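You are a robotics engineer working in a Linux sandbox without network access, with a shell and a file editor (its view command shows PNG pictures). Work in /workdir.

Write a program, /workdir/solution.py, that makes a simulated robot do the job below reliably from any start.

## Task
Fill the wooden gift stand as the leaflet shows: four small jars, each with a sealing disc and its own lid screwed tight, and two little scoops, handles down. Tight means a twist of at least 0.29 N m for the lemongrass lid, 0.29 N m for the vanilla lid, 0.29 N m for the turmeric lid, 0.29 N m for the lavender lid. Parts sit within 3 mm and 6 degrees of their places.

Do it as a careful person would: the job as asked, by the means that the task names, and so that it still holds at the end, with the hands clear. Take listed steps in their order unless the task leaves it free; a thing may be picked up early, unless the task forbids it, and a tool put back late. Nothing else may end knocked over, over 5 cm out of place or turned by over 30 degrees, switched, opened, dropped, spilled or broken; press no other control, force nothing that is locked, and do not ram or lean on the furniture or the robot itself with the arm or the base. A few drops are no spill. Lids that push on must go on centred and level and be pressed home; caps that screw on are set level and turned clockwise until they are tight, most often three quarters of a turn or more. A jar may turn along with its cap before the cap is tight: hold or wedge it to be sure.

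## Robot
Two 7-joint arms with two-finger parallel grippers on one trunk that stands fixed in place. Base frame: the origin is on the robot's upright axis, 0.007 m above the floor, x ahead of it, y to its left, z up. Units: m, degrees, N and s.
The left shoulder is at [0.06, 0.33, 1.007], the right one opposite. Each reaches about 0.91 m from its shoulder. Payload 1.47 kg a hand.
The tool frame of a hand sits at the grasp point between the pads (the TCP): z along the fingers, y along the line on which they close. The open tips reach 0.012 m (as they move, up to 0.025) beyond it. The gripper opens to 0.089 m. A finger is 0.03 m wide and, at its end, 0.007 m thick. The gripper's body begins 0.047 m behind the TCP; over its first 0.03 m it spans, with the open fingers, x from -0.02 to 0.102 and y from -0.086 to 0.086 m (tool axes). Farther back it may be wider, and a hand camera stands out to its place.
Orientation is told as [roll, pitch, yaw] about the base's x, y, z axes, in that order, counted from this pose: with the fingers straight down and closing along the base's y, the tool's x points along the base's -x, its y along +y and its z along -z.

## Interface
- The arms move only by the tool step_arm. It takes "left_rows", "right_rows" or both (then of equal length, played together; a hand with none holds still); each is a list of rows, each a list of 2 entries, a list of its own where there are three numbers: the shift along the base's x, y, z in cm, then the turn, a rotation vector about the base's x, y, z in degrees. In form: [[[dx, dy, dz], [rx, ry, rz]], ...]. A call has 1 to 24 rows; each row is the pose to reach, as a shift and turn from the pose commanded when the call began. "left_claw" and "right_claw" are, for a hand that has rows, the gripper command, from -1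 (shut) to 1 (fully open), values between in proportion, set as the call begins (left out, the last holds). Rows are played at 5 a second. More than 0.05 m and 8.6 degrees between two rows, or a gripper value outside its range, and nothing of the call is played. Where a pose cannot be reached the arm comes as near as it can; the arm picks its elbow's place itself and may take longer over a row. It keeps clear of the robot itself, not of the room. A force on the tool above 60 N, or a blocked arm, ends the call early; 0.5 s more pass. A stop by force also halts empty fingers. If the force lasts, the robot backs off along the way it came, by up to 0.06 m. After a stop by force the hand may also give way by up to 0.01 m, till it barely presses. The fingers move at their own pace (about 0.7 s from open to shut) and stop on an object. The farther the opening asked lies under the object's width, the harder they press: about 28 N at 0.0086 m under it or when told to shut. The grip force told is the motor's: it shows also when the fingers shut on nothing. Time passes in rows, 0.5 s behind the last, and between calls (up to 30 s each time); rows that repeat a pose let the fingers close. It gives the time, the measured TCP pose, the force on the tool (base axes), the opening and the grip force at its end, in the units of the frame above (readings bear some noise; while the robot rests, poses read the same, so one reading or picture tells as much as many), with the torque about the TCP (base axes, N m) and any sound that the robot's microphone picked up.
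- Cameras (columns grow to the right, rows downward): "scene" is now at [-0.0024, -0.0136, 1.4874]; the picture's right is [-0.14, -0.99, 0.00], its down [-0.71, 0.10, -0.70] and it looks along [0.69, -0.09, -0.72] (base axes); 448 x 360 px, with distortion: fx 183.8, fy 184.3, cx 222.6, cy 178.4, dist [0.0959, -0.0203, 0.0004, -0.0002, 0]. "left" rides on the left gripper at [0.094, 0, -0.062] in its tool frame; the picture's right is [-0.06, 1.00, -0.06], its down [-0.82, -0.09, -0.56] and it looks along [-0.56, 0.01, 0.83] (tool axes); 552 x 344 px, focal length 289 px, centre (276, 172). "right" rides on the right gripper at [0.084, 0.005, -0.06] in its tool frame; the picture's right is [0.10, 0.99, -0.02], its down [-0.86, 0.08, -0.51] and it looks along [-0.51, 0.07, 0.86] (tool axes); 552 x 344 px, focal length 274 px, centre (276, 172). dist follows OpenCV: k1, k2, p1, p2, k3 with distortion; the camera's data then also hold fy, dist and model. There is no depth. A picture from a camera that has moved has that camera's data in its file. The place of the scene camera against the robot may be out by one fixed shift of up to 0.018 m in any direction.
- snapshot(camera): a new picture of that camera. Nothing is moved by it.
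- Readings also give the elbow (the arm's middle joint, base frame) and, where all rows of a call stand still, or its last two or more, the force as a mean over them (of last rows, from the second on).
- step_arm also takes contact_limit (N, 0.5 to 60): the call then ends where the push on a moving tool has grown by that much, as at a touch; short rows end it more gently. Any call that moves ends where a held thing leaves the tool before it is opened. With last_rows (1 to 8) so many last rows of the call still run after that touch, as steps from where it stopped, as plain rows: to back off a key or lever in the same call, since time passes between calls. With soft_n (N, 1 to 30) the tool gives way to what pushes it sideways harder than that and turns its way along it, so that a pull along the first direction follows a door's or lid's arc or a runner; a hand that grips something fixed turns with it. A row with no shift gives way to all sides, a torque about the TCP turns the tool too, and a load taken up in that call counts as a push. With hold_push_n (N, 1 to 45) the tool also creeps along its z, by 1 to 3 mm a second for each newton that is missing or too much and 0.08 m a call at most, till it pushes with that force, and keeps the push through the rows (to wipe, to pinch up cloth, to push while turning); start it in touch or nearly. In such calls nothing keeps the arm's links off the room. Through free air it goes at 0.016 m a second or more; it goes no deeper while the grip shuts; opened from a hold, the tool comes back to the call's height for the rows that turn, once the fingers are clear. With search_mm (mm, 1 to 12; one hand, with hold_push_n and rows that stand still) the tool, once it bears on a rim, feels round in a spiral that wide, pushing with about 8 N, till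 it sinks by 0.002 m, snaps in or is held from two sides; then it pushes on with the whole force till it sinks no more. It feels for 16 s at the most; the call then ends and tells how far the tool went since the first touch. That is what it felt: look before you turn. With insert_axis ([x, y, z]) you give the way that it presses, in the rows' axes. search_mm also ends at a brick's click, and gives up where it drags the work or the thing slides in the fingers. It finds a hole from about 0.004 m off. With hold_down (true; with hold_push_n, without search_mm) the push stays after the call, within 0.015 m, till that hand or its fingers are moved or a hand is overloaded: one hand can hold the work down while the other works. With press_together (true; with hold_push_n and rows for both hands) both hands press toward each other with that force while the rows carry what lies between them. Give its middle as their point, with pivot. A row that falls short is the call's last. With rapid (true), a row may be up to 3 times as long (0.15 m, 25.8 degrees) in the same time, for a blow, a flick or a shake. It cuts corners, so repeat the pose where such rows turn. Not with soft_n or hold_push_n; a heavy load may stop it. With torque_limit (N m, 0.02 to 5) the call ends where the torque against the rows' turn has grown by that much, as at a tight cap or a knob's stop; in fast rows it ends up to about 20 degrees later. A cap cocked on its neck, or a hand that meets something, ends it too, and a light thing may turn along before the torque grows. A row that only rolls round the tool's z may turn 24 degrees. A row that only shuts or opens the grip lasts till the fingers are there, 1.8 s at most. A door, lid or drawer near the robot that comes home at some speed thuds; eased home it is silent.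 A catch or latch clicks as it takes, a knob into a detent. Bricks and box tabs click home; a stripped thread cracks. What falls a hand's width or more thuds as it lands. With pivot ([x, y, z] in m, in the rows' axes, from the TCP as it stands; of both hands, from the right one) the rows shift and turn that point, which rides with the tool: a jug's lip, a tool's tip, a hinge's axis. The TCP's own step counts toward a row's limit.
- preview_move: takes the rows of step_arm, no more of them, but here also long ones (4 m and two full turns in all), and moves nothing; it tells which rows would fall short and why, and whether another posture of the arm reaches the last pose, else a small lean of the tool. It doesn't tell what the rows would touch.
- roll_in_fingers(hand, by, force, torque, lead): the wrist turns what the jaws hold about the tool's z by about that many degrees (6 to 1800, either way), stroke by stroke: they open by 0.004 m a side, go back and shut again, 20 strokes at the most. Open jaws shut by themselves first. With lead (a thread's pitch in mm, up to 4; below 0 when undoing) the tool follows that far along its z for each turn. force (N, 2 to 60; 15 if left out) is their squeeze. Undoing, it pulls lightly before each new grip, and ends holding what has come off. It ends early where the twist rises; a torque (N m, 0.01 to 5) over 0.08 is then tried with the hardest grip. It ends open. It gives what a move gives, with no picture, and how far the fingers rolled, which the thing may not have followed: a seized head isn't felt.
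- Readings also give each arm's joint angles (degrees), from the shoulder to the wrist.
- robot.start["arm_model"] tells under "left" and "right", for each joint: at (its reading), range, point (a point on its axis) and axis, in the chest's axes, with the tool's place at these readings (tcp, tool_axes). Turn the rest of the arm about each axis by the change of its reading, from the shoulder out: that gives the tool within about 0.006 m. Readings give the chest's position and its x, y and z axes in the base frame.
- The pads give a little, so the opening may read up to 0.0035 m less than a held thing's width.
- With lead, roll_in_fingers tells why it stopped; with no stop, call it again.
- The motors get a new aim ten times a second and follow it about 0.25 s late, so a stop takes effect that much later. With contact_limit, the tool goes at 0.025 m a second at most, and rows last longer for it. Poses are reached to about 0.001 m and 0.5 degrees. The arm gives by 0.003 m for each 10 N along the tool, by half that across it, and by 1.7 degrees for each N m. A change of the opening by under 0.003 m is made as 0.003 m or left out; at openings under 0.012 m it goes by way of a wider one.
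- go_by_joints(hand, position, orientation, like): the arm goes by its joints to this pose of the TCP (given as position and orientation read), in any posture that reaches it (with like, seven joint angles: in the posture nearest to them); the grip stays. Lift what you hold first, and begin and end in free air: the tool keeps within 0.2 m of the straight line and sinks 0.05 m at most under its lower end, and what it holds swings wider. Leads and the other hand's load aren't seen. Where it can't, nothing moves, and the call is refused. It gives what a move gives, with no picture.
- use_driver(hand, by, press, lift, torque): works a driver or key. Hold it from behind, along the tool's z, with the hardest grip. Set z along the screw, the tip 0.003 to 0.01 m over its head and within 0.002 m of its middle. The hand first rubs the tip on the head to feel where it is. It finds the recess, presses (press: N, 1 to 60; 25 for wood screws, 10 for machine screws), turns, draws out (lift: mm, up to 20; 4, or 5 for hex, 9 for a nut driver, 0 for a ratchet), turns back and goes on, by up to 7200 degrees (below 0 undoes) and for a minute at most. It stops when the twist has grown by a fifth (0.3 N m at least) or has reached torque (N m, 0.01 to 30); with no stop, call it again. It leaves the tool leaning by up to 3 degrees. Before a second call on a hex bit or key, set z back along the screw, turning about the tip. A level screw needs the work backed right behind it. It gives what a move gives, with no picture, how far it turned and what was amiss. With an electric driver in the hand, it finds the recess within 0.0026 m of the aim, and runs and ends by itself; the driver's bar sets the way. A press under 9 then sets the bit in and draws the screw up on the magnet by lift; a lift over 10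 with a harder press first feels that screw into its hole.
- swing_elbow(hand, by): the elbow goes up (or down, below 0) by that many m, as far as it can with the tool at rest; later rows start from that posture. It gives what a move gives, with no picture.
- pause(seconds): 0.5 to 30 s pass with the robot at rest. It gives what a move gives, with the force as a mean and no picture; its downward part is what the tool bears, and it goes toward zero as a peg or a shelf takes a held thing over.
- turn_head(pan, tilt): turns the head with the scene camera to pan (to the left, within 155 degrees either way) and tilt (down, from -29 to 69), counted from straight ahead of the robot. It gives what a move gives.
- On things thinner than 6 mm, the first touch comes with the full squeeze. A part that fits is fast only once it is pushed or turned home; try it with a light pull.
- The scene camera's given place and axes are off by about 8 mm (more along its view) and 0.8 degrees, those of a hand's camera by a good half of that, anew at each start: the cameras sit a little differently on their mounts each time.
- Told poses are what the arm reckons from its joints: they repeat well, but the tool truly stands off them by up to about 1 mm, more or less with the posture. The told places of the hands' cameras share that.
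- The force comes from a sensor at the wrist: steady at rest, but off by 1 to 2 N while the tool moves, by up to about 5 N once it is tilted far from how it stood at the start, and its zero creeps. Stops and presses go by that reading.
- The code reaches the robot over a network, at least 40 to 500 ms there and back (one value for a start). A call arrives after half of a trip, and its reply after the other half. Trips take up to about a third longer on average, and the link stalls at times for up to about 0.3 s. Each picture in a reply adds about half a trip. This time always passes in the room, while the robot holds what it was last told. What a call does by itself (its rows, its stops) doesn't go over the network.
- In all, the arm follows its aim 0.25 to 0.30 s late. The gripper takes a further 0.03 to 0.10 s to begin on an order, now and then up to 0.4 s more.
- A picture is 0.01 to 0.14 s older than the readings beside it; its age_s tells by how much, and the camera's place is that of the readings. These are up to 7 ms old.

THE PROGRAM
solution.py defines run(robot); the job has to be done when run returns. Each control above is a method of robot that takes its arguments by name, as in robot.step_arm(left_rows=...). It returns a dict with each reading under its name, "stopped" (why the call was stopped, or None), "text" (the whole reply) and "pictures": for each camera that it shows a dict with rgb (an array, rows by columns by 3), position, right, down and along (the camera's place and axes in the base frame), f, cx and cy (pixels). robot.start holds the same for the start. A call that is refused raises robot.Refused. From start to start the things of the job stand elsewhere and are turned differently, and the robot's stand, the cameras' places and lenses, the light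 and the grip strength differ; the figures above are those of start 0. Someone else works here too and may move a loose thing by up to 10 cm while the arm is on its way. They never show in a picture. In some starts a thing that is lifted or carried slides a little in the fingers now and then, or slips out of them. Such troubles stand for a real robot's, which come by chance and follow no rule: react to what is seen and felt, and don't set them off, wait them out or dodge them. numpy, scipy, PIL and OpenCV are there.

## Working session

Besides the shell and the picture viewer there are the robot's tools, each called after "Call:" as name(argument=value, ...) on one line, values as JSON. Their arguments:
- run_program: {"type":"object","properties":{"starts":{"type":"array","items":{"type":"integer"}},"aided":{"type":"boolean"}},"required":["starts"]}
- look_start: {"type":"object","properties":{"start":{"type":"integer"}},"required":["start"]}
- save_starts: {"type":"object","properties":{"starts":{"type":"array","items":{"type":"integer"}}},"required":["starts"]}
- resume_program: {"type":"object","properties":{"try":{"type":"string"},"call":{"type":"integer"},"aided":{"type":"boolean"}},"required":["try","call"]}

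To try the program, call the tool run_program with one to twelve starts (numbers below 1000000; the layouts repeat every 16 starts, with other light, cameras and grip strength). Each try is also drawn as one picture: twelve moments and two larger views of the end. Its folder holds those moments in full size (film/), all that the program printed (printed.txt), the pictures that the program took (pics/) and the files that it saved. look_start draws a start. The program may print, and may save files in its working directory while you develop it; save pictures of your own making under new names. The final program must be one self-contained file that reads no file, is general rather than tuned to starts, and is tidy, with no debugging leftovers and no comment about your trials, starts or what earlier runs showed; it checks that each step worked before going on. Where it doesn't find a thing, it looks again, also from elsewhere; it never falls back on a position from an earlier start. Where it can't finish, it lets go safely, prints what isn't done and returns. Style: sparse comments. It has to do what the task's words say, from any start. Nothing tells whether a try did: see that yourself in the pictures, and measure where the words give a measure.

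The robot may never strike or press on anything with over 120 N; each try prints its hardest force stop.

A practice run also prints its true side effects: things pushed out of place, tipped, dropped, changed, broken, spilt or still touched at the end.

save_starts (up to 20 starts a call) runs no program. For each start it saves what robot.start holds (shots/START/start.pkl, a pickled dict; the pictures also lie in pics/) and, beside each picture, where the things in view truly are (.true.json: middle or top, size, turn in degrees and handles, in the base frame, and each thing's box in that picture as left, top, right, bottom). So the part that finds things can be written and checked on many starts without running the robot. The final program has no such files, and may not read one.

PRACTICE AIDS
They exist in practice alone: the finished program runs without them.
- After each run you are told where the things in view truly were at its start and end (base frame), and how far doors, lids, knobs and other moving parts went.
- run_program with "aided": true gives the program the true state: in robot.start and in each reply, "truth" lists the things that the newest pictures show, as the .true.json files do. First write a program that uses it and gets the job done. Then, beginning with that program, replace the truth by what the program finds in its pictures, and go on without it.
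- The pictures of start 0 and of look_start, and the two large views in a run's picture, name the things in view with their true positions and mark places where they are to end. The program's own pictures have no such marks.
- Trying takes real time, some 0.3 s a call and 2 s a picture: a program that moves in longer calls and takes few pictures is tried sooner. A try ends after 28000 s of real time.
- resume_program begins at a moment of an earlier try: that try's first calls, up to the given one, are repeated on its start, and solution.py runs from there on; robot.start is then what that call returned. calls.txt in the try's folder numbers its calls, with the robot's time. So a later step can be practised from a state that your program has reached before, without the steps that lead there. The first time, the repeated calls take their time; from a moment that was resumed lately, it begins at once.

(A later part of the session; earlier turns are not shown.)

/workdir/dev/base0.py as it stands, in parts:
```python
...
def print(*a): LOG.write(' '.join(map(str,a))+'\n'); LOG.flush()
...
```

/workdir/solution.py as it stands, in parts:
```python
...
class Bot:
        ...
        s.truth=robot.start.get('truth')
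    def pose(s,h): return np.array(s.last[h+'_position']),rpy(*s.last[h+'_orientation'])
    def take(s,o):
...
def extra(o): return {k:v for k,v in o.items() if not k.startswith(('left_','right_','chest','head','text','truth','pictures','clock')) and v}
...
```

```bash
cd /workdir; R=$(ls -d runs/* | tail -1); cut -c1-330 $R/log.txt
```

```text
zero 154.4 0.9603 [-0.4, 20.0, -104.6] F [0.  0.3 0.5] T [-0.07  0.   -0.01] 0.0563 ([0.517, -0.112, 0.942], -57.0, 0) (-103.0, 0) ([0.568, -0.081, 0.902], -103.0, 0) 
push10 155.8 0.9603 [-0.2, 20.1, -114.3] F [-1.9 -1.2 10.9] T [-0.2   0.27  0.11] 0.0563 ([0.518, -0.112, 0.942], -67.0, 0) (-113.0, 0) ([0.568, -0.081, 0.902], -103.0, 0) 
cock1 156.8 0.9605 [-0.9, 20.0, -114.5] F [-3.6  0.   8.8] T [-0.15 -0.17 -0.03] 0.0563 ([0.519, -0.112, 0.943], -67.0, 0) (-113.0, 0) ([0.568, -0.081, 0.902], -103.0, 0) 
     M 0.13
cock2 157.9 0.9605 [-1.6, 20.0, -114.9] F [-3.9 -0.4  9.9] T [-0.17 -0.16 -0.02] 0.0563 ([0.519, -0.112, 0.943], -67.0, 1) (-113.0, 1) ([0.569, -0.081, 0.902], -104.0, 0) 
     M 0.1
cock3 158.9 0.961 [-2.6, 19.9, -115.1] F [-2.6 -0.2  8.7] T [-0.11 -0.15 -0.01] 0.0563 ([0.52, -0.112, 0.943], -67.0, 2) (-113.0, 2) ([0.569, -0.081, 0.902], -104.0, 0) 
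     M 0.06
cock4 159.9 0.9615 [-4.1, 20.2, -115.6] F [-3.4  0.4 10.6] T [-0.19 -0.09  0.01] 0.0563 ([0.521, -0.112, 0.944], -67.0, 3) (-113.0, 3) ([0.569, -0.081, 0.902], -104.0, 0) 
     M 0.05
cock5 161.0 0.962 [-5.0, 20.2, -116.2] F [-2.8  0.8  9.4] T [-0.19 -0.1   0.02] 0.0563 ([0.522, -0.113, 0.944], -67.0, 4) (-113.0, 4) ([0.57, -0.081, 0.902], -104.0, 0) 
     M 0.09
cock6 162.0 0.9621 [-5.9, 20.1, -116.3] F [-3.9  0.4 10.8] T [-0.22 -0.13 -0.02] 0.0563 ([0.522, -0.113, 0.944], -67.0, 5) (-113.0, 5) ([0.57, -0.081, 0.902], -104.0, 0) 
     M 0.13
cock7 163.0 0.9624 [-6.9, 20.1, -116.6] F [-3.9  0.5 10.9] T [-0.24 -0.13 -0.03] 0.0563 ([0.523, -0.113, 0.945], -67.0, 6) (-113.0, 6) ([0.57, -0.081, 0.902], -104.0, 0) 
     M 0.15
cock8 164.1 0.9628 [-8.2, 20.2, -116.9] F [-3.   1.4 10.3] T [-0.16 -0.11  0.01] 0.0563 ([0.523, -0.113, 0.945], -67.0, 7) (-113.0, 7) ([0.57, -0.081, 0.902], -104.0, 0) 
     M 0.09
cock9 165.1 0.963 [-9.2, 19.8, -117.4] F [-4.1  0.  10.7] T [-0.11 -0.09 -0.02] 0.0563 ([0.524, -0.113, 0.945], -67.0, 8) (-113.0, 8) ([0.57, -0.081, 0.902], -104.0, 0) 
     M 0.07
turn 166.1 0.9631 [-9.4, 19.2, -122.2] F [-4.4  0.5 10.7] T [-0.17 -0.04  0.14] 0.0563 ([0.524, -0.114, 0.945], -72.0, 8) (-117.0, 8) ([0.57, -0.081, 0.902], -104.0, 0) 
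turn 167.2 0.9631 [-9.2, 18.6, -127.1] F [-2.9  0.6 10.2] T [-0.17 -0.14  0.07] 0.0563 ([0.525, -0.114, 0.945], -77.0, 8) (-121.0, 8) ([0.571, -0.081, 0.902], -104.0, 0) 
turn 168.2 0.9632 [-9.1, 17.9, -132.1] F [-1.7 -0.2  9.3] T [-0.04 -0.12  0.07] 0.0563 ([0.525, -0.114, 0.946], -82.0, 8) (-126.0, 8) ([0.571, -0.081, 0.902], -104.0, 0) 
turn 169.2 0.9632 [-8.9, 17.4, -137.0] F [-1.2  0.   9.9] T [-0.11 -0.1   0.11] 0.0563 ([0.525, -0.114, 0.945], -87.0, 8) (-131.0, 8) ([0.571, -0.081, 0.902], -104.0, 0) 
turn 170.4 0.9631 [-8.5, 16.5, -141.9] F [-2.3 -0.2  9.5] T [-0.04 -0.06  0.09] 0.0563 ([0.525, -0.114, 0.945], -92.0, 8) (-136.0, 8) ([0.571, -0.081, 0.902], -104.0, 0) 
turn 171.4 0.9631 [-7.9, 16.1, -146.8] F [-2.   0.2  9.6] T [-0.14 -0.05  0.09] 0.0563 ([0.525, -0.114, 0.945], -97.0, 8) (-141.0, 8) ([0.571, -0.081, 0.902], -104.0, 0) 
turn 172.4 0.9631 [-7.7, 15.7, -151.4] F [-2.6  0.2 11.1] T [-0.18 -0.03  0.08] 0.0563 ([0.525, -0.114, 0.945], -102.0, 8) (-146.0, 8) ([0.571, -0.081, 0.902], -104.0, 0) 
turn 173.4 0.9632 [-7.3, 15.2, -156.4] F [-3.5 -0.7 10.9] T [-0.15 -0.07  0.14] 0.0563 ([0.525, -0.114, 0.945], -107.0, 8) (-151.0, 8) ([0.572, -0.081, 0.902], -104.0, 0) 
back 174.9 0.9599 [-0.4, 20.4, -154.6] F [ 1.1 -0.2  8.8] T [-0.14  0.16 -0.03] 0.0563 ([0.52, -0.111, 0.942], -107.0, 0) (-151.0, 0) ([0.572, -0.081, 0.902], -104.0, 0) 
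push20 176.3 0.9597 [-0.4, 20.8, -154.6] F [-4.7 -3.4 20.1] T [-0.07  0.19  0.03] 0.0563 ([0.52, -0.111, 0.942], -107.0, 0) (-151.0, 0) ([0.572, -0.081, 0.902], -104.0, 0) 
turn20 177.7 0.9598 [-0.5, 21.5, -166.0] F [-4.2 -1.8 19.2] T [-0.09 -0.02  0.13] 0.0563 ([0.52, -0.11, 0.942], -118.0, 0) (-162.0, 0) ([0.572, -0.081, 0.902], -104.0, 0) 
push30 179.2 0.9596 [-0.5, 22.0, -166.4] F [-8.  -4.4 30.5] T [-0.17  0.07  0.01] 0.0563 ([0.521, -0.11, 0.942], -119.0, 0) (-162.0, 0) ([0.572, -0.081, 0.902], -104.0, 0) 
turn30 180.6 0.9595 [-0.6, 22.1, -178.1] F [-7.2 -5.7 30.4] T [-0.24 -0.14  0.26] 0.0563 ([0.521, -0.11, 0.942], -130.0, 0) (-169.0, 0) ([0.573, -0.081, 0.902], -104.0, 0) 
push40 182.0 0.9592 [-0.7, 22.5, -178.6] F [-9.8 -7.7 39.7] T [-0.29 -0.02  0.09] 0.0563 ([0.522, -0.11, 0.942], -131.0, 0) (-169.0, 0) ([0.573, -0.081, 0.902], -104.0, 0) 
turn40 183.4 0.9577 [-1.1, 22.5, 169.9] F [-5.  -5.4 38.8] T [-0.33  0.05  0.34] 0.0563 ([0.523, -0.109, 0.942], -140.0, 0) (-176.0, 0) ([0.575, -0.079, 0.902], -105.0, 0) 
push45 184.9 0.955 [-1.2, 22.6, 169.1] F [-5.4 -6.8 41.8] T [-0.35  0.06  0.05] 0.0563 ([0.523, -0.109, 0.942], -141.0, 0) (-176.0, 0) ([0.575, -0.079, 0.902], -105.0, 0) 
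turn45 186.3 0.9472 [-1.8, 21.9, 157.3] F [-3.5 -5.9 40.3] T [-0.22  0.17  0.25] 0.0563 ([0.523, -0.108, 0.942], -146.0, 0) (178.0, 0) ([0.575, -0.079, 0.902], -105.0, 0) 
```

Call:
save_starts(starts=[16,17,22,35,100,1001,54321,777777])

```text
shots/16: start.pkl, pics/000_scene.true.json, pics/000_right.true.json, pics/000_left.true.json
shots/17: start.pkl, pics/000_scene.true.json, pics/000_right.true.json, pics/000_left.true.json
shots/22: start.pkl, pics/000_scene.true.json, pics/000_right.true.json, pics/000_left.true.json
shots/35: start.pkl, pics/000_scene.true.json, pics/000_right.true.json, pics/000_left.true.json
shots/100: start.pkl, pics/000_scene.true.json, pics/000_right.true.json, pics/000_left.true.json
shots/1001: start.pkl, pics/000_scene.true.json, pics/000_right.true.json, pics/000_left.true.json
shots/54321: start.pkl, pics/000_scene.true.json, pics/000_right.true.json, pics/000_left.true.json
shots/777777: start.pkl, pics/000_scene.true.json, pics/000_right.true.json, pics/000_left.true.json
```

```bash
cd /workdir; python3 - <<'E'
import json,pickle
for i in [0,16,1,17,6,22,3,35,100,1001,54321,777777]:
    T=json.load(open(f'shots/{i}/pics/000_scene.true.json'))['things']; s=pickle.load(open(f'shots/{i}/start.pkl','rb'))
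    print(i,i%16,T[0]['centre'],T[0]['yaw'],T[1]['centre'],T[9]['centre'],T[11]['centre'],sorted({tuple(x['size']) for x in T[:15]}),s['pictures']['left']['f'])
E
```

```text
0 0 [0.559, -0.079, 0.902] -101.0 [0.653, 0.252, 0.924] [0.497, 0.116, 0.936] [0.622, -0.344, 0.907] [(0.019, 0.019, 0.07), (0.05, 0.05, 0.009), (0.054, 0.054, 0.046), (0.057, 0.057, 0.013), (0.24, 0.18, 0.018)] 289.4
16 0 [0.559, -0.079, 0.902] -101.0 [0.653, 0.252, 0.924] [0.497, 0.116, 0.936] [0.622, -0.344, 0.907] [(0.019, 0.019, 0.07), (0.05, 0.05, 0.009), (0.054, 0.054, 0.046), (0.057, 0.057, 0.013), (0.24, 0.18, 0.018)] 281.6
1 1 [0.578, -0.015, 0.904] -89.0 [0.525, 0.297, 0.926] [0.495, 0.168, 0.938] [0.579, -0.207, 0.909] [(0.019, 0.019, 0.07), (0.05, 0.05, 0.009), (0.054, 0.054, 0.046), (0.057, 0.057, 0.013), (0.24, 0.18, 0.018)] 277.4
17 1 [0.578, -0.015, 0.904] -89.0 [0.525, 0.297, 0.926] [0.495, 0.168, 0.938] [0.579, -0.207, 0.909] [(0.019, 0.019, 0.07), (0.05, 0.05, 0.009), (0.054, 0.054, 0.046), (0.057, 0.057, 0.013), (0.24, 0.18, 0.018)] 255.8
6 6 [0.653, 0.075, 0.916] -82.0 [0.591, 0.414, 0.938] [0.573, 0.245, 0.95] [0.689, -0.302, 0.921] [(0.019, 0.019, 0.07), (0.05, 0.05, 0.009), (0.054, 0.054, 0.046), (0.057, 0.057, 0.013), (0.24, 0.18, 0.018)] 240.7
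22 6 [0.653, 0.075, 0.916] -82.0 [0.591, 0.414, 0.938] [0.573, 0.245, 0.95] [0.689, -0.302, 0.921] [(0.019, 0.019, 0.07), (0.05, 0.05, 0.009), (0.054, 0.054, 0.046), (0.057, 0.057, 0.013), (0.24, 0.18, 0.018)] 294.2
3 3 [0.652, 0.076, 0.9] -87.0 [0.718, 0.336, 0.922] [0.688, 0.239, 0.934] [0.673, -0.125, 0.905] [(0.019, 0.019, 0.07), (0.05, 0.05, 0.009), (0.054, 0.054, 0.046), (0.057, 0.057, 0.013), (0.24, 0.18, 0.018)] 287.0
35 3 [0.652, 0.076, 0.9] -87.0 [0.718, 0.336, 0.922] [0.688, 0.239, 0.934] [0.673, -0.125, 0.905] [(0.019, 0.019, 0.07), (0.05, 0.05, 0.009), (0.054, 0.054, 0.046), (0.057, 0.057, 0.013), (0.24, 0.18, 0.018)] 279.3
100 4 [0.677, 0.101, 0.901] -88.0 [0.632, 0.417, 0.923] [0.555, 0.246, 0.927] [0.681, -0.081, 0.906] [(0.019, 0.019, 0.07), (0.05, 0.05, 0.009), (0.054, 0.054, 0.046), (0.057, 0.057, 0.013), (0.24, 0.18, 0.018)] 236.7
1001 9 [0.511, 0.03, 0.905] -87.0 [0.503, 0.256, 0.927] [0.459, 0.191, 0.939] [0.58, -0.208, 0.911] [(0.019, 0.019, 0.07), (0.05, 0.05, 0.009), (0.054, 0.054, 0.046), (0.057, 0.057, 0.013), (0.24, 0.18, 0.018)] 269.2
54321 1 [0.578, -0.015, 0.904] -89.0 [0.525, 0.297, 0.926] [0.495, 0.168, 0.938] [0.579, -0.207, 0.909] [(0.019, 0.019, 0.07), (0.05, 0.05, 0.009), (0.054, 0.054, 0.046), (0.057, 0.057, 0.013), (0.24, 0.18, 0.018)] 239.3
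777777 1 [0.578, -0.015, 0.904] -89.0 [0.525, 0.297, 0.926] [0.495, 0.168, 0.938] [0.579, -0.207, 0.909] [(0.019, 0.019, 0.07), (0.05, 0.05, 0.009), (0.054, 0.054, 0.046), (0.057, 0.057, 0.013), (0.24, 0.18, 0.018)] 245.6
```

```bash
cd /workdir; mkdir -p src; cat > src/a_core.py <<'E'
"""Fills the gift stand in the leaflet's order: jars, sealing discs, lids, scoops."""
from dataclasses import dataclass, field
from functools import lru_cache
from itertools import permutations, product

import cv2
import numpy as np
from scipy.ndimage import gaussian_filter1d, maximum_filter
from scipy.optimize import least_squares, linear_sum_assignment
from scipy.spatial.transform import Rotation

UP = np.array([0.0, 0.0, 1.0])
SIDES = ("left", "right")
FLAVOURS = ("lemongrass", "vanilla", "turmeric", "lavender")

# Dimensions of the kit, in metres.
RADIUS = {"jar": 0.027, "disc": 0.025, "lid": 0.0285, "scoop": 0.0095}
HEIGHT = {"jar": 0.046, "disc": 0.0092, "lid": 0.013, "scoop": 0.070}
STAND_HALF, STAND_HEIGHT = np.array([0.12, 0.09]), 0.018
POCKET_AT, POCKET_RADIUS, POCKET_DEPTH = 0.0425, 0.0276, 0.012
DOT_RADIUS, DOT_DEPTH = 0.020, 0.0115
HOLE_AT, HOLE_RADIUS = 0.105, 0.008
LEAFLET_WIDTH, LEAFLET_DEPTH, LEAFLET_HEIGHT = 0.42, 0.186, 0.265
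BOARD_HEIGHT = 0.008
WORKTOP_GUESS = 0.9

FULL_OPENING = 0.089
UPPER_ARM, FOREARM, WRIST_OFFSET, HAND_LENGTH = 0.2977, 0.351, 0.076, 0.2468


class Trouble(Exception):
    """A step did not work."""


def unit(v):
    return v / max(np.linalg.norm(v), 1e-9)


def flat(v):
    return np.array([v[0], v[1], 0.0])


def gap(a, b):
    return float(np.hypot(a[0] - b[0], a[1] - b[1]))


def heading(yaw):
    return np.array([np.cos(np.radians(yaw)), np.sin(np.radians(yaw)), 0.0])


def bearing(v):
    return float(np.degrees(np.arctan2(v[1], v[0])))


def angle(a, b):
    return float(np.degrees(np.arccos(np.clip(unit(a) @ unit(b), -1, 1))))


def turn(rotvec):
    return Rotation.from_rotvec(rotvec, degrees=True).as_matrix()


def rotvec(R):
    return Rotation.from_matrix(R).as_rotvec(degrees=True)


def align(a, b):
    return turn(unit(np.cross(a, b)) * angle(a, b))


def attitude(yaw, tilt, spin=0.0):
    """Tool axes with the fingers leaning by tilt toward yaw, the camera on that side."""
    return Rotation.from_euler("ZYZ", [yaw, -tilt, spin], degrees=True).as_matrix() * [1, -1, -1]


def between(a, b, share):
    return a[0] + (b[0] - a[0]) * share, turn(rotvec(b[1] @ a[1].T) * share) @ a[1]


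def raised(pose, by):
    return pose[0] + by * UP, pose[1]


def tip_reach(opening):
    """How far the fingertips stand beyond the TCP; they swing on 55 mm links."""
    return np.sqrt(0.055 ** 2 - (opening / 2 - 0.009) ** 2) - 0.030


def finger_boxes(opening):
    y, z = opening / 2, tip_reach(opening)
    boxes = [((-0.015, 0.015), (y, y + 0.007), (z - 0.038, z)),
             ((-0.009, 0.009), (y + 0.004, y + 0.0125), (z - 0.042, z - 0.008)),
             ((-0.014, 0.014), (y + 0.002, y + 0.018), (z - 0.058, z - 0.042))]
    return boxes + [(bx, (-by[1], -by[0]), bz) for bx, by, bz in boxes]


@lru_cache(maxsize=None)
def hand_points(opening_mm):
    """Points on the hand in its tool frame, each with the room it needs."""
    opening = opening_mm / 1000

    def box(spans, step, room):
        axes = [np.linspace(a, b, int(np.ceil((b - a) / step)) + 1) for a, b in spans]
        return [(*q, room) for q in product(*axes) if any(c in span for c, span in zip(q, spans))]

    points = [q for spans in finger_boxes(opening) for q in box(spans, 0.008, 0.0)]
    y, z = opening / 2, tip_reach(opening)
    for sign, share in product((-1, 1), np.linspace(0, 1, 7)):
        points.append((0, sign * (y + 0.011 + 0.031 * share), z - 0.047 - 0.028 * share, 0.010))
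    points += box(((-0.022, 0.022), (-0.052, 0.052), (-0.09, -0.047)), 0.015, 0.004)
    points += box(((-0.035, 0.035), (-0.048, 0.048), (-0.15, -0.09)), 0.025, 0.006)
    points += box(((-0.055, -0.03), (-0.015, 0.015), (-0.12, -0.08)), 0.015, 0.004)
    points += box(((0.075, 0.112), (-0.018, 0.018), (-0.095, -0.058)), 0.013, 0.004)
    points += [(0, 0, -back, 0.058) for back in np.arange(0.16, 0.29, 0.03)]
    return np.array(points)


class Arm:
    def __init__(self, robot, readings, side):
        self.robot, self.readings, self.side = robot, readings, side
        model = robot.start["arm_model"][side]
        self.shoulder = np.array(readings["chest position"]) + model["point"][0]
        self.roll_sense = np.sign(np.dot(model["axis"][6], model["tool_axes"][2]))
        self.aim, self.aim_trust = self.pose, 1
        self.camera_fix = np.zeros(6)
        self.load = None
        sign = 1 if side == "left" else -1
        self.rest = (self.shoulder + [0.30, sign * 0.08, 0.21], attitude(0, 5))

    def read(self, name):
        return np.array(self.readings[f"{self.side}_{name}"], float)

    @property
    def pose(self):
        R = Rotation.from_euler("xyz", self.read("orientation"), degrees=True).as_matrix()
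        return self.read("position"), R * [-1, 1, -1]

    @property
    def opening(self):
        return float(self.read("grip_width"))

    @property
    def squeeze(self):
        return float(self.read("gripper_force"))

    def bearing_of(self, point):
        return bearing(point - self.shoulder)

    def posture(self, pose):
        """With the elbow up: wrist, elbow and a cost that grows toward the arm's limits."""
        p, R = pose
        z = R[:, 2]
        flange = p - HAND_LENGTH * z
        fore = unit(flat(flange - self.shoulder)) - 0.5 * UP
        offset = np.zeros(3)
        for _ in range(6):
            offset = unit(offset + unit(fore - z * (fore @ z)))
            wrist = flange - WRIST_OFFSET * offset
            span = np.linalg.norm(wrist - self.shoulder)
            line = (wrist - self.shoulder) / span
            along = min((span ** 2 + UPPER_ARM ** 2 - FOREARM ** 2) / (2 * span), UPPER_ARM)
            rise = np.sqrt(max(UPPER_ARM ** 2 - along ** 2, 0))
            elbow = self.shoulder + along * line + rise * unit(UP - line * line[2])
            fore = unit(wrist - elbow)
            fore = unit(fore - 0.226 * unit(UP - fore * fore[2]))
        bend = angle(fore, z)
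        twist = angle(z - fore * (fore @ z), fore * fore[2] - UP)
        roll = angle(offset, R[:, 0])
        if not 0.2 < span < 0.640 or bend < 12 or twist > 145 or roll > 160:
            return wrist, elbow, np.inf
        cost = (max(span - 0.615, 0) / 0.012) ** 2 + (max(32 - bend, 0) / 12) ** 2
        return wrist, elbow, cost + (max(twist - 100, 0) / 30) ** 2 + (max(roll - 130, 0) / 20) ** 2

    def strain(self, pose):
        return self.posture(pose)[2]

    def call(self, control, **arguments):
        try:
            reply = getattr(self.robot, control)(**arguments)
        except self.robot.Refused as refusal:
            raise Trouble(f"{control} was refused: {refusal}") from None
        self.readings.update(reply)
        return reply

    def rebase(self):
        self.aim, self.aim_trust = self.pose, 1

    def play(self, poses, opening=None, **options):
        """Runs the tool through poses. Returns why it stopped early, or None."""
        for first in range(0, len(poses), 24):
            batch = poses[first:first + 24]
            p0, R0 = self.aim
            options[f"{self.side}_rows"] = [[(100 * (p - p0)).tolist(), rotvec(R @ R0.T).tolist()]
                                            for p, R in batch]
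            if opening is not None:
                options[f"{self.side}_claw"] = float(np.clip(2 * opening / FULL_OPENING - 1, -1, 1))
            stopped = self.call("step_arm", **options)["stopped"]
            if stopped:
                self.rebase()
                return stopped
            self.aim = batch[-1]
        # The commanded pose is not told: after a stop it is averaged from the readings.
        if np.linalg.norm(self.read("contact_force")) < 3:
            self.aim_trust = min(self.aim_trust + 1, 6)
            self.aim = between(self.aim, self.pose, 1 / self.aim_trust)
        return None

    def move(self, *goals, step=0.04, **options):
        poses, here = [], self.aim
        for goal in goals:
            count = max(np.linalg.norm(goal[0] - here[0]) / step,
                        np.linalg.norm(rotvec(goal[1] @ here[1].T)) / 7.0, 1)
            shares = np.linspace(0, 1, int(np.ceil(count)) + 1)[1:]
            poses += [between(here, goal, s) for s in shares]
            here = goal
        return self.play(poses + poses[-1:], **options)

    def grip(self, opening):
        return self.play([self.aim] * 2, opening)
E
cat > src/b_vision.py <<'E'


class View:
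    """A picture from a hand's camera."""

    def __init__(self, arm, picture):
        self.arm, self.tool = arm, arm.pose
        self.rgb = picture["rgb"].astype(np.float32)
        self.told_place = np.array(picture["position"], float)
        self.told_axes = np.stack([picture["right"], picture["down"], picture["along"]], 1)
        self.focal, self.centre = picture["f"], np.array([picture["cx"], picture["cy"]])
        self.correct(arm.camera_fix)
        self.free = np.ones(self.rgb.shape[:2], np.uint8)
        for spans in finger_boxes(arm.opening):
            self.hide(self.tool[0] + np.array(list(product(*spans))) @ self.tool[1].T)

    def correct(self, fix):
        self.place = self.told_place + self.told_axes @ fix[:3]
        self.axes = self.told_axes @ turn(fix[3:])

    def hide(self, corners):
        outline = cv2.convexHull(np.round(self.project(corners)).astype(np.int32))
        cv2.fillConvexPoly(self.free, outline, 0)
        cv2.polylines(self.free, [outline], True, 0, 7)

    def project(self, points):
        local = (points - self.place) @ self.axes
        pixels = self.centre + self.focal * local[..., :2] / np.maximum(local[..., 2:], 0.005)
        return np.clip(pixels, -5000, 5000)

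    def sample(self, points, image=None):
        """Colours at a grid of points, and which of the points are in view."""
        at = self.project(points).astype(np.float32)
        image = self.rgb if image is None else image
        colours = cv2.remap(image, at, None, cv2.INTER_LINEAR, borderMode=cv2.BORDER_REPLICATE)
        return colours, cv2.remap(self.free, at, None, cv2.INTER_NEAREST) > 0


def spokes(axis=UP, count=72):
    turns = np.linspace(0, 2 * np.pi, count, endpoint=False)
    return np.stack([np.cos(turns), np.sin(turns), 0 * turns], 1) @ align(UP, axis).T


def polar(centre, radii, axis=UP):
    return centre + spokes(axis)[:, None] * np.asarray(radii)[None, :, None]


def colour_of(view, centre, inner, outer, axis=UP):
    colours, seen = view.sample(polar(centre, np.linspace(inner, outer, 6), axis))
    return np.median(colours[seen], 0) if seen.mean() > 0.3 else None


def tint(rgb):
    """Red against green and yellow against blue, whatever the brightness."""
    log = np.log(np.asarray(rgb) + 6.0)
    return np.stack([log[..., 0] - log[..., 1], (log[..., 0] + log[..., 1]) / 2 - log[..., 2]], -1)


class Plan:
    """A view redrawn as from straight above on a level plane, a millimetre to the pixel."""

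    def __init__(self, view, centre, half):
        steps = np.arange(-round(half * 1000), round(half * 1000) + 1) / 1000
        x, y = np.meshgrid(steps, steps, indexing="ij")
        self.points = centre + np.stack([x, y, 0 * x], -1)
        colours, seen = view.sample(self.points)
        self.seen = cv2.erode(seen.astype(np.float32), np.ones((3, 3)))
        log = cv2.GaussianBlur(np.log(colours + 12), (0, 0), 0.8)
        gx, gy = np.gradient(log, axis=(0, 1))
        weight = self.seen / ((gx * gx + gy * gy).sum(-1) + 0.04 ** 2)
        self.edges = ((gx * gx - gy * gy).sum(-1) * weight, 2 * (gx * gy).sum(-1) * weight)

    def rings(self, radius, width=0.8):
        """For each pixel, how much of a circle of this radius about it runs along edges."""
        steps = np.arange(-int(radius * 1000) - 4, int(radius * 1000) + 5)
        x, y = np.meshgrid(steps, steps, indexing="ij")
        band = np.exp(-0.5 * ((np.hypot(x, y) - radius * 1000) / width) ** 2)
        band /= band.sum()
        twice = 2 * np.arctan2(y, x)

        def spread(image, kernel):
            return cv2.filter2D(image, -1, kernel.astype(np.float32), borderType=cv2.BORDER_CONSTANT)

        score = spread(self.edges[0], band * np.cos(twice)) + spread(self.edges[1], band * np.sin(twice))
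        return score / np.maximum(spread(self.seen, band), 0.7)

    def peaks(self, score, least, apart=15):
        tops = np.argwhere((score == maximum_filter(score, 2 * apart + 1)) & (score > least))
        return sorted(((float(score[i, j]), self.points[i, j]) for i, j in tops), key=lambda t: -t[0])


def edge_rays(view, centre, radius, reach, axis=UP):
    """Sight lines to the edge that runs nearest to a circle."""
    offsets = np.arange(-reach - 0.001, reach + 0.00101, 0.0001)
    colours, seen = view.sample(polar(centre, radius + offsets, axis))
    pixel = np.linalg.norm(centre - view.place) / view.focal
    slope = gaussian_filter1d(colours, 0.5 * pixel / 0.0001, axis=1, order=1, mode="nearest")
    strength = np.linalg.norm(gaussian_filter1d(slope, 0.7, axis=0, mode="wrap"), axis=-1)
    crest = (strength >= np.roll(strength, 1, 1)) & (strength > np.roll(strength, -1, 1))
    merit = strength * crest * (abs(offsets) <= reach) * np.exp(-0.5 * (offsets / reach) ** 2)
    good = seen.all(1) & (merit.max(1) * pixel / 0.0001 > 3)
    points = centre + spokes(axis) * (radius + offsets[merit.argmax(1)])[:, None]
    return points[good] - view.place


@dataclass
class Ring:
    centre: np.ndarray
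    radius: float
    axis: np.ndarray
    support: float = 0.0


def fit_ring(views, centre, radius, axis=UP, slack=(0.0, 0.002, 0.0), reach=0.003):
    """Fits a circle to edges. slack: how far its height, radius and lean may be out."""
    scale = np.array([0.02, 0.02, slack[0], slack[1], slack[2], slack[2]])

    def ring_at(x):
        d = x * scale
        return Ring(centre + d[:3], radius + d[3], turn([d[4], d[5], 0]) @ axis)

    def misses(x):
        ring, out = ring_at(x), []
        for view, rays in zip(views, sights):
            to = ring.centre - view.place
            hits = rays * (to @ ring.axis / (rays @ ring.axis))[:, None]
            out.append((np.linalg.norm(hits - to, axis=1) - ring.radius) * view.focal / np.linalg.norm(to))
        return np.concatenate(out)

    x = np.zeros(6)
    for within, spread in ((reach, 1.5), (max(reach * 0.6, 0.0012), 0.7), (0.0012, 0.4)):
        ring = ring_at(x)
        sights = [edge_rays(view, ring.centre, ring.radius, within, ring.axis) for view in views]
        if sum(map(len, sights)) < 16:
            return ring
        x = least_squares(lambda x: np.r_[misses(x), 0.4 * x], x, loss="cauchy", f_scale=spread,
                          max_nfev=25).x
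    ring = ring_at(x)
    ring.support = float((abs(misses(x)) < 0.7).sum()) / (72 * len(views))
    return ring


@dataclass
class Stand:
    centre: np.ndarray
    yaw: float
    corners: dict = field(default_factory=dict)

    def at(self, x, y, z=0.0):
        return self.centre + x * heading(self.yaw) + y * heading(self.yaw + 90) + z * UP

    def pocket(self, flavour):
        return self.at(*(POCKET_AT * np.array(self.corners[flavour])))

    def hole(self, end):
        return self.at(end * HOLE_AT, 0)

    def local(self, points):
        return (points - self.centre) @ turn(self.yaw * UP)

    @property
    def table(self):
        return self.centre[2] - STAND_HEIGHT


CORNERS = list(product((-1, 1), (-1, 1)))
EMPTY_MARKS = ([((POCKET_AT * i, POCKET_AT * j, -DOT_DEPTH), DOT_RADIUS) for i, j in CORNERS]
               + [((POCKET_AT * i, POCKET_AT * j, 0), POCKET_RADIUS) for i, j in CORNERS]
               + [((HOLE_AT * end, 0, 0), HOLE_RADIUS) for end in (-1, 1)])


def spot_empty_stand(view, centre):
    """Four dots on a square with a hole to either side."""
    plan = Plan(view, centre, 0.33)
    dots = plan.peaks(plan.rings(DOT_RADIUS, 1.0) + 0.5 * maximum_filter(plan.rings(POCKET_RADIUS), 9), 0.6)
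    holes = plan.peaks(plan.rings(HOLE_RADIUS), 0.45)
    best, least = None, 3.0

    def match(found, point, within):
        return max([score for score, place in found if gap(place, point) < within], default=0.0)

    for (_, a), (_, b) in permutations(dots[:20], 2):
        if abs(gap(a, b) - 2 * POCKET_AT) < 0.007 and b[1] < a[1]:
            stand = Stand((a + b) / 2 + np.cross(UP, b - a) / 2 + DOT_DEPTH * UP, bearing(b - a))
            scores = [match(dots, stand.at(*mark), 0.008) for mark, _ in EMPTY_MARKS[:4]]
            ends = sum(match(holes, stand.hole(end), 0.016) for end in (-1, 1))
            if min(scores) > 0 and ends > 0 and sum(scores) + ends > least:
                best, least = stand, sum(scores) + ends
    return best


def mark_pixels(view, stand, marks, reach):
    """Where the centres of the stand's round marks appear in a view."""
    found = []
    for mark, radius in marks:
        ring = fit_ring([view], stand.at(*mark), radius, reach=reach)
        if ring.support > 0.6 and abs(ring.radius / radius - 1) < 0.04 + 10 * reach:
            found.append((view, mark, view.project(ring.centre)))
    return found


def shifted_stand(view, stand):
    """The empty stand, slid to where its dots are in this view."""
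    plan = Plan(view, stand.at(0, 0, -DOT_DEPTH), 0.13)
    score = plan.rings(DOT_RADIUS, 1.5)
    total = sum(np.roll(score, np.round(1000 * (stand.centre - stand.at(*mark))[:2]).astype(int), (0, 1))
                for mark, _ in EMPTY_MARKS[:4])[105:156, 105:156]
    i, j = np.unravel_index(total.argmax(), total.shape)
    return Stand(stand.centre + np.array([i - 25, j - 25, 0]) / 1000, stand.yaw)


def calibrate(views, stand):
    """Solves for the camera's true seat on its hand together with the pose of the stand."""
    scale = np.array([0.005] * 3 + [0.6] * 3 + [0.03] * 3 + [5.0])

    def apply(x):
        d = x * scale
        for view in views:
            view.correct(d[:6])
        return Stand(stand.centre + d[6:9], stand.yaw + d[9], stand.corners)

    def misses(x):
        moved = apply(x)
        return np.concatenate([view.project(moved.at(*mark)) - pixel for view, mark, pixel in found])

    x = np.zeros(10)
    for stage in range(3):
        moved = apply(x)
        if stage == 0:
            found = [m for v in views for m in mark_pixels(v, shifted_stand(v, moved), EMPTY_MARKS[:4], 0.004)]
        else:
            found = [m for v in views for m in mark_pixels(v, moved, EMPTY_MARKS, 0.002)]
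        if len({id(view) for view, _, _ in found}) < 5:
            raise Trouble("the stand's marks were not seen well enough to set up the camera")
        x = least_squares(lambda x: np.r_[misses(x), 0.3 * x], x, loss="soft_l1", f_scale=0.4).x
    note("calib", len(found), np.round(x * scale, 4), np.median(abs(misses(x))))  #DBG
    if np.median(abs(misses(x))) > 0.45:
        raise Trouble("the views of the stand do not agree")
    return (x * scale)[:6], apply(x)
E
cat > src/c_room.py <<'E'


@dataclass(eq=False)
class Part:
    kind: str
    foot: np.ndarray
    axis: np.ndarray = field(default_factory=UP.copy)
    flavour: str = ""

    @property
    def top(self):
        return self.foot + HEIGHT[self.kind] * self.axis

    def distance(self, points):
        d = points - self.foot
        along = d @ self.axis
        out = np.sqrt(np.maximum((d * d).sum(-1) - along ** 2, 0)) - RADIUS[self.kind]
        over = abs(along - HEIGHT[self.kind] / 2) - HEIGHT[self.kind] / 2
        return np.hypot(np.maximum(out, 0), np.maximum(over, 0)) + np.minimum(np.maximum(out, over), 0)


@dataclass
class Leaflet:
    corner: np.ndarray
    yaw: float

    def distance(self, points):
        x, y, z = ((points - self.corner) @ turn(self.yaw * UP)).T
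        face = (z * LEAFLET_DEPTH - x * LEAFLET_HEIGHT) / np.hypot(LEAFLET_DEPTH, LEAFLET_HEIGHT)
        profile = np.max([face, x - LEAFLET_DEPTH - 0.01, z - LEAFLET_HEIGHT], 0)
        side = np.maximum(-y, y - LEAFLET_WIDTH)
        outside = np.hypot(np.maximum(profile, 0), np.maximum(side, 0))
        return outside + np.minimum(np.maximum(profile, side), 0) - 0.004


def grasp_pose(point, yaw, tilt, width, touch):
    """The pose that holds an upright cylinder with the pads' lowest corner level with point.

    The pads are centred on its axis at the height touch above that corner."""
    R, slope = attitude(yaw, tilt), np.tan(np.radians(max(tilt, 1)))
    back = touch * slope
    ahead = min(touch / slope, 0.03 * np.hypot(1, slope) - back)
    return point - (ahead - back) / 2 * heading(yaw) - R @ [-0.015, 0, tip_reach(width)], R
E
cat > dev/hooks.py <<'E'


# ---------------------------------------------------------------- development only
import pickle, time, traceback
np.set_printoptions(precision=4, suppress=True, linewidth=200)
_LOG = open('log.txt', 'w'); _CALLS = open('mycalls.txt', 'w'); _W = None
def note(*a):
    s = ' '.join(f'{x:.4f}' if isinstance(x, (float, np.floating)) else str(x) for x in a)
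    for f in (_LOG, _CALLS): f.write(f'[{_W.n if _W else 0}] {s}\n'); f.flush()
class _Wrap:
    def __init__(s, r):
        s.r = r; s.Refused = r.Refused; s.start = dict(r.start); s.truth = s.start.pop('truth', None) or []; s.n = 0; s.state = {k: v for k, v in s.start.items() if k != 'pictures'}; s.pics = []
        s.known = {}
        for t in s.truth: s.known[t['name']] = t
    def __getattr__(s, name):
        f = getattr(s.r, name)
        def g(**kw):
            o = f(**kw); s.n += 1
            t = o.pop('truth', None)
            if t:
                s.truth = t
                for x in t: s.known[x['name']] = x
            s.state.update({k: v for k, v in o.items() if k not in ('pictures', 'text')})
            if name == 'snapshot':
                p = o['pictures'][kw['camera']]
                s.pics.append(dict(n=s.n, side=kw['camera'], state=dict(s.state), truth=s.truth, pic=dict(p, rgb=cv2.imencode('.png', p['rgb'])[1])))
                _CALLS.write(f'{s.n} snap {kw["camera"]} #{len(s.pics)-1}\n')
            elif name != 'preview_move':
                h = kw.get('hand') or ('left' if 'left_rows' in kw else 'right'); l = s.state
                near = min(s.truth, key=lambda x: np.linalg.norm(np.array(x['centre']) - l[h + '_position'] + [0, 0, .02]), default=None)
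                tr = f"{near['name'][-10:]} {near['centre']} y{near['yaw']:.0f} t{near['tilt']}" if near and np.linalg.norm(np.array(near['centre']) - l[h + '_position']) < .08 else ''
                opts = {k: (len(v) if k.endswith('rows') else np.round(v, 3).tolist()) for k, v in kw.items() if k not in ('hand', 'pivot', 'insert_axis')}
                snd = [x for x in o['text'].split('\n') if not x.startswith(('left', 'right', 'chest', 'head', 'clock', 'stopped'))]
                _CALLS.write(f"{s.n} {l['clock']} {h[0]} {'' if name == 'step_arm' else name} {list(opts.values())} {l[h+'_position']} {l[h+'_orientation']} F{l[h+'_contact_force']} T{l[h+'_wrist_torque'][2]} w{l[h+'_grip_width']}/{l[h+'_gripper_force']} q{[round(q) for q in l[h+'_joint angles']]} {tr} {(o['stopped'] or '')[11:90]} {snd or ''}\n")
                if snd: note('SOUND', snd)
                if o['stopped'] and 'as much as was asked' not in o['stopped']: note('STOP', o['stopped'][:110])
            _CALLS.flush()
            return o
        return g
def true_err(name, foot):
    c = [x for x in (_W.truth if _W else []) if x['name'].endswith(name) and not x['name'].startswith(('glass', 'shea', 'flour'))]
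    if not c: return ''
    x = min(c, key=lambda x: gap(x['centre'], foot))
    return f"ERR {np.round(1000*(np.array(foot)-[*x['centre'][:2], x['foot_top_z'][name=='stand']]),1)} tilt {x['tilt']} {x['name']}"
_run = run
def run(robot):
    global _W
    _W = _Wrap(robot); t = time.time()
    try: (globals().get('dev_run') or _run)(_W)
    except Exception: note('CRASH', traceback.format_exc()); raise
    finally:
        note('END real', round(time.time() - t), 'cpu', round(time.process_time()), 'pics', len(_W.pics))
        pickle.dump(dict(start={k: v for k, v in _W.start.items() if k != 'pictures'}, pics=_W.pics, known=_W.known, extra=globals().get('EXTRA')), open('data.pkl', 'wb'))
E
cat > build.sh <<'E'
#!/bin/bash
# build.sh final | build.sh dev [extra.py]
cd /workdir
if [ "$1" = final ]; then cat src/*.py | grep -v '#DBG' > solution.py; else cat src/*.py dev/hooks.py $2 > solution.py; fi
(cat src/*.py; printf '\ndef note(*a): pass\ndef true_err(*a): return ""\n') > dev/lib.py
python3 -m py_compile solution.py
E
chmod +x build.sh; echo 'def run(robot): pass' > src/d_job.py
cat > dev/collect.py <<'E'
EXTRA={}
def dev_run(robot):
    rd=dict(robot.start); arms={s:Arm(robot,rd,s) for s in SIDES}
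    tags=EXTRA['tags']=[]
    def snap(a,tag): tags.append(tag); return View(a,a.call('snapshot',camera=a.side)['pictures'][a.side])
    cam={}
    for s,a in arms.items():
        p,R=a.pose; pic=robot.start['pictures'][s]; cam[s]=(R.T@(pic['position']-p),R.T@pic['along'])
        R1=R@turn(-a.read('joint angles')[6]*a.roll_sense*UP); p1=np.array([p[0],p[1],max(p[2],1.21)])
        a.move((p1,R),(p1,R1),a.rest)
    def lp(a,t,d,yaw,tilt,spin=0,lead=0):
        def f(ti):
            R=attitude(yaw,ti,spin); return (t-R@cam[a.side][1]*d-R@cam[a.side][0],R)
        ti=min(range(0,61,3),key=lambda x:a.strain(f(x))+((x-tilt)/10)**2)
        note('look',a.side,tilt,ti,a.strain(f(ti)))
        return f(ti) if np.isfinite(a.strain(f(ti))) else None
    stand=None; a=arms['right']
    for t in([.6,-.02],[.6,-.15],[.6,.12]):
        c=np.array([*t,WORKTOP_GUESS+.006]); a.move(lp(a,c,.42,10,30)); v=snap(a,'find'); stand=spot_empty_stand(v,c)
        if stand: break
    note('stand',stand,true_err('stand',stand.centre))
    for s in('right','left'):
        a=arms[s]; V=[]; az=a.bearing_of(stand.centre)
        for dy,t,sp,d in[(0,30,0,.3),(0,50,0,.25),(25,30,25,.24),(0,10,95,.26),(0,5,0,.23),(-25,30,-25,.24),(0,10,-95,.26)]:
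            P=lp(a,stand.centre,d,az+dy,t,sp)
            if P: a.move(P); V.append(snap(a,'cal')); note('elbow',a.posture(P)[1]-a.read('elbow'))
        a.camera_fix,stand=calibrate(V,stand); note(s,stand,true_err('stand',stand.centre)); EXTRA[s]=a.camera_fix; EXTRA['stand']=(stand.centre,stand.yaw)
        T=[x for x in robot.start_truth]
        if s=='right':
            for dy in(-.24,-.38):
                c=stand.centre+[0,dy,0]; a.move(lp(a,c,.33,0,30)); snap(a,'rsurvey')
            for x in [x for x in T if x['name'].endswith(('disc','c lid','a lid','r lid','s lid'))][2:]:
                c=np.array([*x['centre'][:2],x['foot_top_z'][0]]); yaw=a.bearing_of(c); P=grasp_pose(c,yaw,25,.05,.008)
                a.move((P[0]+.07*UP-.07*heading(yaw),P[1]),opening=.089); snap(a,'back '+x['name'])
                a.move(raised(P,.04)); snap(a,'hover '+x['name'])
            a.move(raised(a.aim,.1),a.rest)
        else:
            a.move(a.rest)
            for pose in[(np.array([stand.centre[0]-.27,stand.centre[1]+.40,1.22]),attitude(10,50)),(np.array([stand.centre[0]-.15,stand.centre[1]+.40,1.22]),attitude(0,35))]:
                note('strain',a.strain(pose)); a.move(pose); snap(a,'leaflet')
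            for dx,dy,z in[(-.1,.3,.31),(0,.22,.28),(-.12,.2,.2),(-.04,.15,.18)]:
                pose=(stand.centre+[dx,dy,z],attitude(0,33)); note('strain',a.strain(pose)); a.move(pose); snap(a,'lsurvey')
            L=robot.known['jar leaflet']; ly=L['yaw']+90; leaf=Leaflet(np.array([*L['centre'][:2],stand.table])-.0965*heading(ly)-.21*heading(ly+90),ly)
            H=hand_points(89)
            def clear(P): return (leaf.distance(P[0]+H[:,:3]@P[1].T)-H[:,3]).min()
            for x in [x for x in T if x['name'].startswith(('small','little'))]:
                c=np.array([*x['centre'][:2],x['foot_top_z'][0]+(.016 if 'jar' in x['name'] else .04)])
                def poses(yaw,t):
                    P=grasp_pose(c,yaw,t,.05,.015); return [(P[0]+.09*UP-.07*heading(yaw),P[1]),raised(P,.07),P]
                yaw,t=min(product(range(-60,101,10),(15,25,35)),key=lambda k:sum(a.strain(P)+(max(.03-clear(P),0)/.006)**2 for P in poses(*k))+((k[0]-a.bearing_of(c))/60)**2+((k[1]-25)/20)**2)
                Ps=poses(yaw,t); note(x['name'],yaw,t,[round(clear(P),3) for P in Ps],((c-leaf.corner)@turn(ly*UP))[:2])
                via=stand.centre+[-.08,.17,.2]; a.move((via,a.aim[1]),(via,Ps[0][1]),Ps[0]); snap(a,'back '+x['name']); a.move(Ps[1]); snap(a,'hover '+x['name'])
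_Wrap.start_truth=property(lambda s:s.r.start['truth'])
E
./build.sh dev dev/collect.py
```

```text
(no output)
```

Call:
run_program(starts=[4], aided=true)

```text
start 4: the program ran to its end; ended at 140 s after 100 calls; force stops 0; side effects: none; picture: runs/011_start4/film.png
truly, at the start (base frame, m): gift stand middle [0.677, 0.101, 0.901], turned -88.0 degrees; small lemongrass jar middle [0.632, 0.417, 0.923], turned 175.0 degrees; sealing disc middle [0.607, -0.094, 0.905], turned -170.0 degrees; small vanilla jar middle [0.585, 0.331, 0.923], turned 77.0 degrees; sealing disc middle [0.618, -0.159, 0.905], turned -170.0 degrees; small turmeric jar middle [0.711, 0.432, 0.923], turned 9.0 degrees; sealing disc middle [0.629, -0.224, 0.905], turned -170.0 degrees; small lavender jar middle [0.677, 0.352, 0.923], turned -170.0 degrees; sealing disc middle [0.64, -0.29, 0.905], turned -170.0 degrees; little wooden scoop middle [0.555, 0.246, 0.927], turned 49.0 degrees; little wooden scoop middle [0.694, 0.268, 0.935], turned -96.0 degrees; lemongrass lid middle [0.681, -0.081, 0.906], turned 3.0 degrees; vanilla lid middle [0.702, -0.219, 0.906], turned -152.0 degrees; turmeric lid middle [0.731, -0.285, 0.906], turned 57.0 degrees; lavender lid middle [0.692, -0.147, 0.906], turned 136.0 degrees; jar leaflet middle [0.624, 0.695, 1.025], turned -87.0 degrees
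truly, at the end (base frame, m): gift stand middle [0.677, 0.101, 0.901], turned -88.0 degrees; small lemongrass jar middle [0.632, 0.417, 0.923], turned 175.0 degrees; sealing disc middle [0.607, -0.094, 0.905], turned -170.0 degrees; small vanilla jar middle [0.585, 0.331, 0.923], turned 77.0 degrees; sealing disc middle [0.618, -0.159, 0.905], turned -170.0 degrees; small turmeric jar middle [0.711, 0.432, 0.923], turned 9.0 degrees; sealing disc middle [0.629, -0.224, 0.905], turned -170.0 degrees; small lavender jar middle [0.677, 0.352, 0.923], turned -170.0 degrees; sealing disc middle [0.64, -0.29, 0.905], turned -170.0 degrees; little wooden scoop middle [0.555, 0.246, 0.927], turned 49.0 degrees; little wooden scoop middle [0.694, 0.268, 0.935], turned -96.0 degrees; lemongrass lid middle [0.681, -0.081, 0.906], turned 3.0 degrees; vanilla lid middle [0.702, -0.219, 0.906], turned -152.0 degrees; turmeric lid middle [0.731, -0.285, 0.906], turned 57.0 degrees; lavender lid middle [0.692, -0.147, 0.906], turned 136.0 degrees; jar board middle [0.656, 0.353, 0.9], turned -93.0 degrees
truly, parts that move: tare key slides from 0 (shut) to 2 (open) mm: -0 at the start, -0 to -0 on the way, -0 at the end
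```

```bash
cd /workdir; R=$(ls -d runs/* | tail -1); cut -c1-200 $R/log.txt; du -sh $R; df -h . | tail -1
```

```text
[4] look right 30 30 0.0000
[6] stand Stand(centre=array([0.677 , 0.098 , 0.9175]), yaw=-88.63607246839707, corners={}) ERR [ 0.  -3.   7.5] tilt 0 gift stand
[6] look right 30 30 0.0000
[8] elbow [-0.0617  0.0586  0.0284]
[8] look right 50 39 0.1213
[10] elbow [-0.0778  0.0867  0.0336]
[10] look right 30 30 0.0000
[12] elbow [-0.0957  0.105   0.0665]
[12] look right 10 15 0.1003
[14] elbow [-0.0676  0.0506  0.0405]
[14] look right 5 24 0.0000
[16] elbow [-0.0611  0.0593  0.0346]
[16] look right 30 30 0.0000
[18] elbow [-0.0552  0.0511  0.0218]
[18] look right 10 21 0.0000
[20] elbow [-0.0438  0.058   0.0218]
[20] calib 68 [-0.0012 -0.0002  0.0006 -0.1598  0.0317  0.1794 -0.0005  0.0022 -0.0077  0.1028] 0.0841
[20] right Stand(centre=array([0.6765, 0.1002, 0.9098]), yaw=np.float64(-88.53324110976361), corners={}) ERR [-0.5 -0.8 -0.2] tilt 0 gift stand
[20] look right 30 30 0.0000
[22] look right 30 30 0.0000
[49] look left 30 30 0.0000
[51] elbow [-0.0113 -0.0262  0.0019]
[51] look left 50 39 0.8044
[53] elbow [-0.002  -0.0059  0.0004]
[53] look left 30 30 0.0000
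[55] elbow [-0.0123 -0.0245  0.0017]
[55] look left 10 9 0.0000
[57] elbow [-0.0117 -0.0339  0.005 ]
[57] look left 5 12 0.0000
[59] elbow [-0.0281 -0.0522  0.0145]
[59] look left 30 30 0.0000
[61] elbow [-0.0306 -0.0786  0.0138]
[61] look left 10 9 0.0000
[63] elbow [-0.0501 -0.0743  0.0252]
[63] calib 68 [ 0.0032  0.0003  0.0034 -0.262   0.6723 -0.4454 -0.0005 -0.0005  0.0003  0.5464] 0.0834
[63] left Stand(centre=array([0.6761, 0.0997, 0.9101]), yaw=np.float64(-87.9868107225034), corners={}) ERR [-0.9 -1.3  0.1] tilt 0 gift stand
[64] strain 0.0000
[66] strain 0.0000
[68] strain 0.0000
[70] strain 0.0000
[72] strain 0.0000
[74] strain 0.0000
[76] small lemongrass jar 70 35 [np.float64(0.103), np.float64(0.032), np.float64(0.011)] [ 0.0899 -0.068 ]
[80] small vanilla jar -20 25 [np.float64(0.105), np.float64(0.076), np.float64(0.051)] [ 0.0385 -0.1515]
[84] small turmeric jar 40 35 [np.float64(0.047), np.float64(0.004), np.float64(-0.0)] [ 0.1696 -0.0572]
[88] small lavender jar -10 25 [np.float64(0.062), np.float64(0.03), np.float64(0.03)] [ 0.1315 -0.1353]
[92] little wooden scoop 10 25 [np.float64(0.23), np.float64(0.19), np.float64(0.17)] [ 0.0041 -0.2348]
[96] little wooden scoop -10 25 [np.float64(0.122), np.float64(0.115), np.float64(0.115)] [ 0.1441 -0.2201]
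[100] END real 93 cpu 4 pics 47
32M	runs/011_start4
/dev/vda        252G  1.5G   80G   2% /
```

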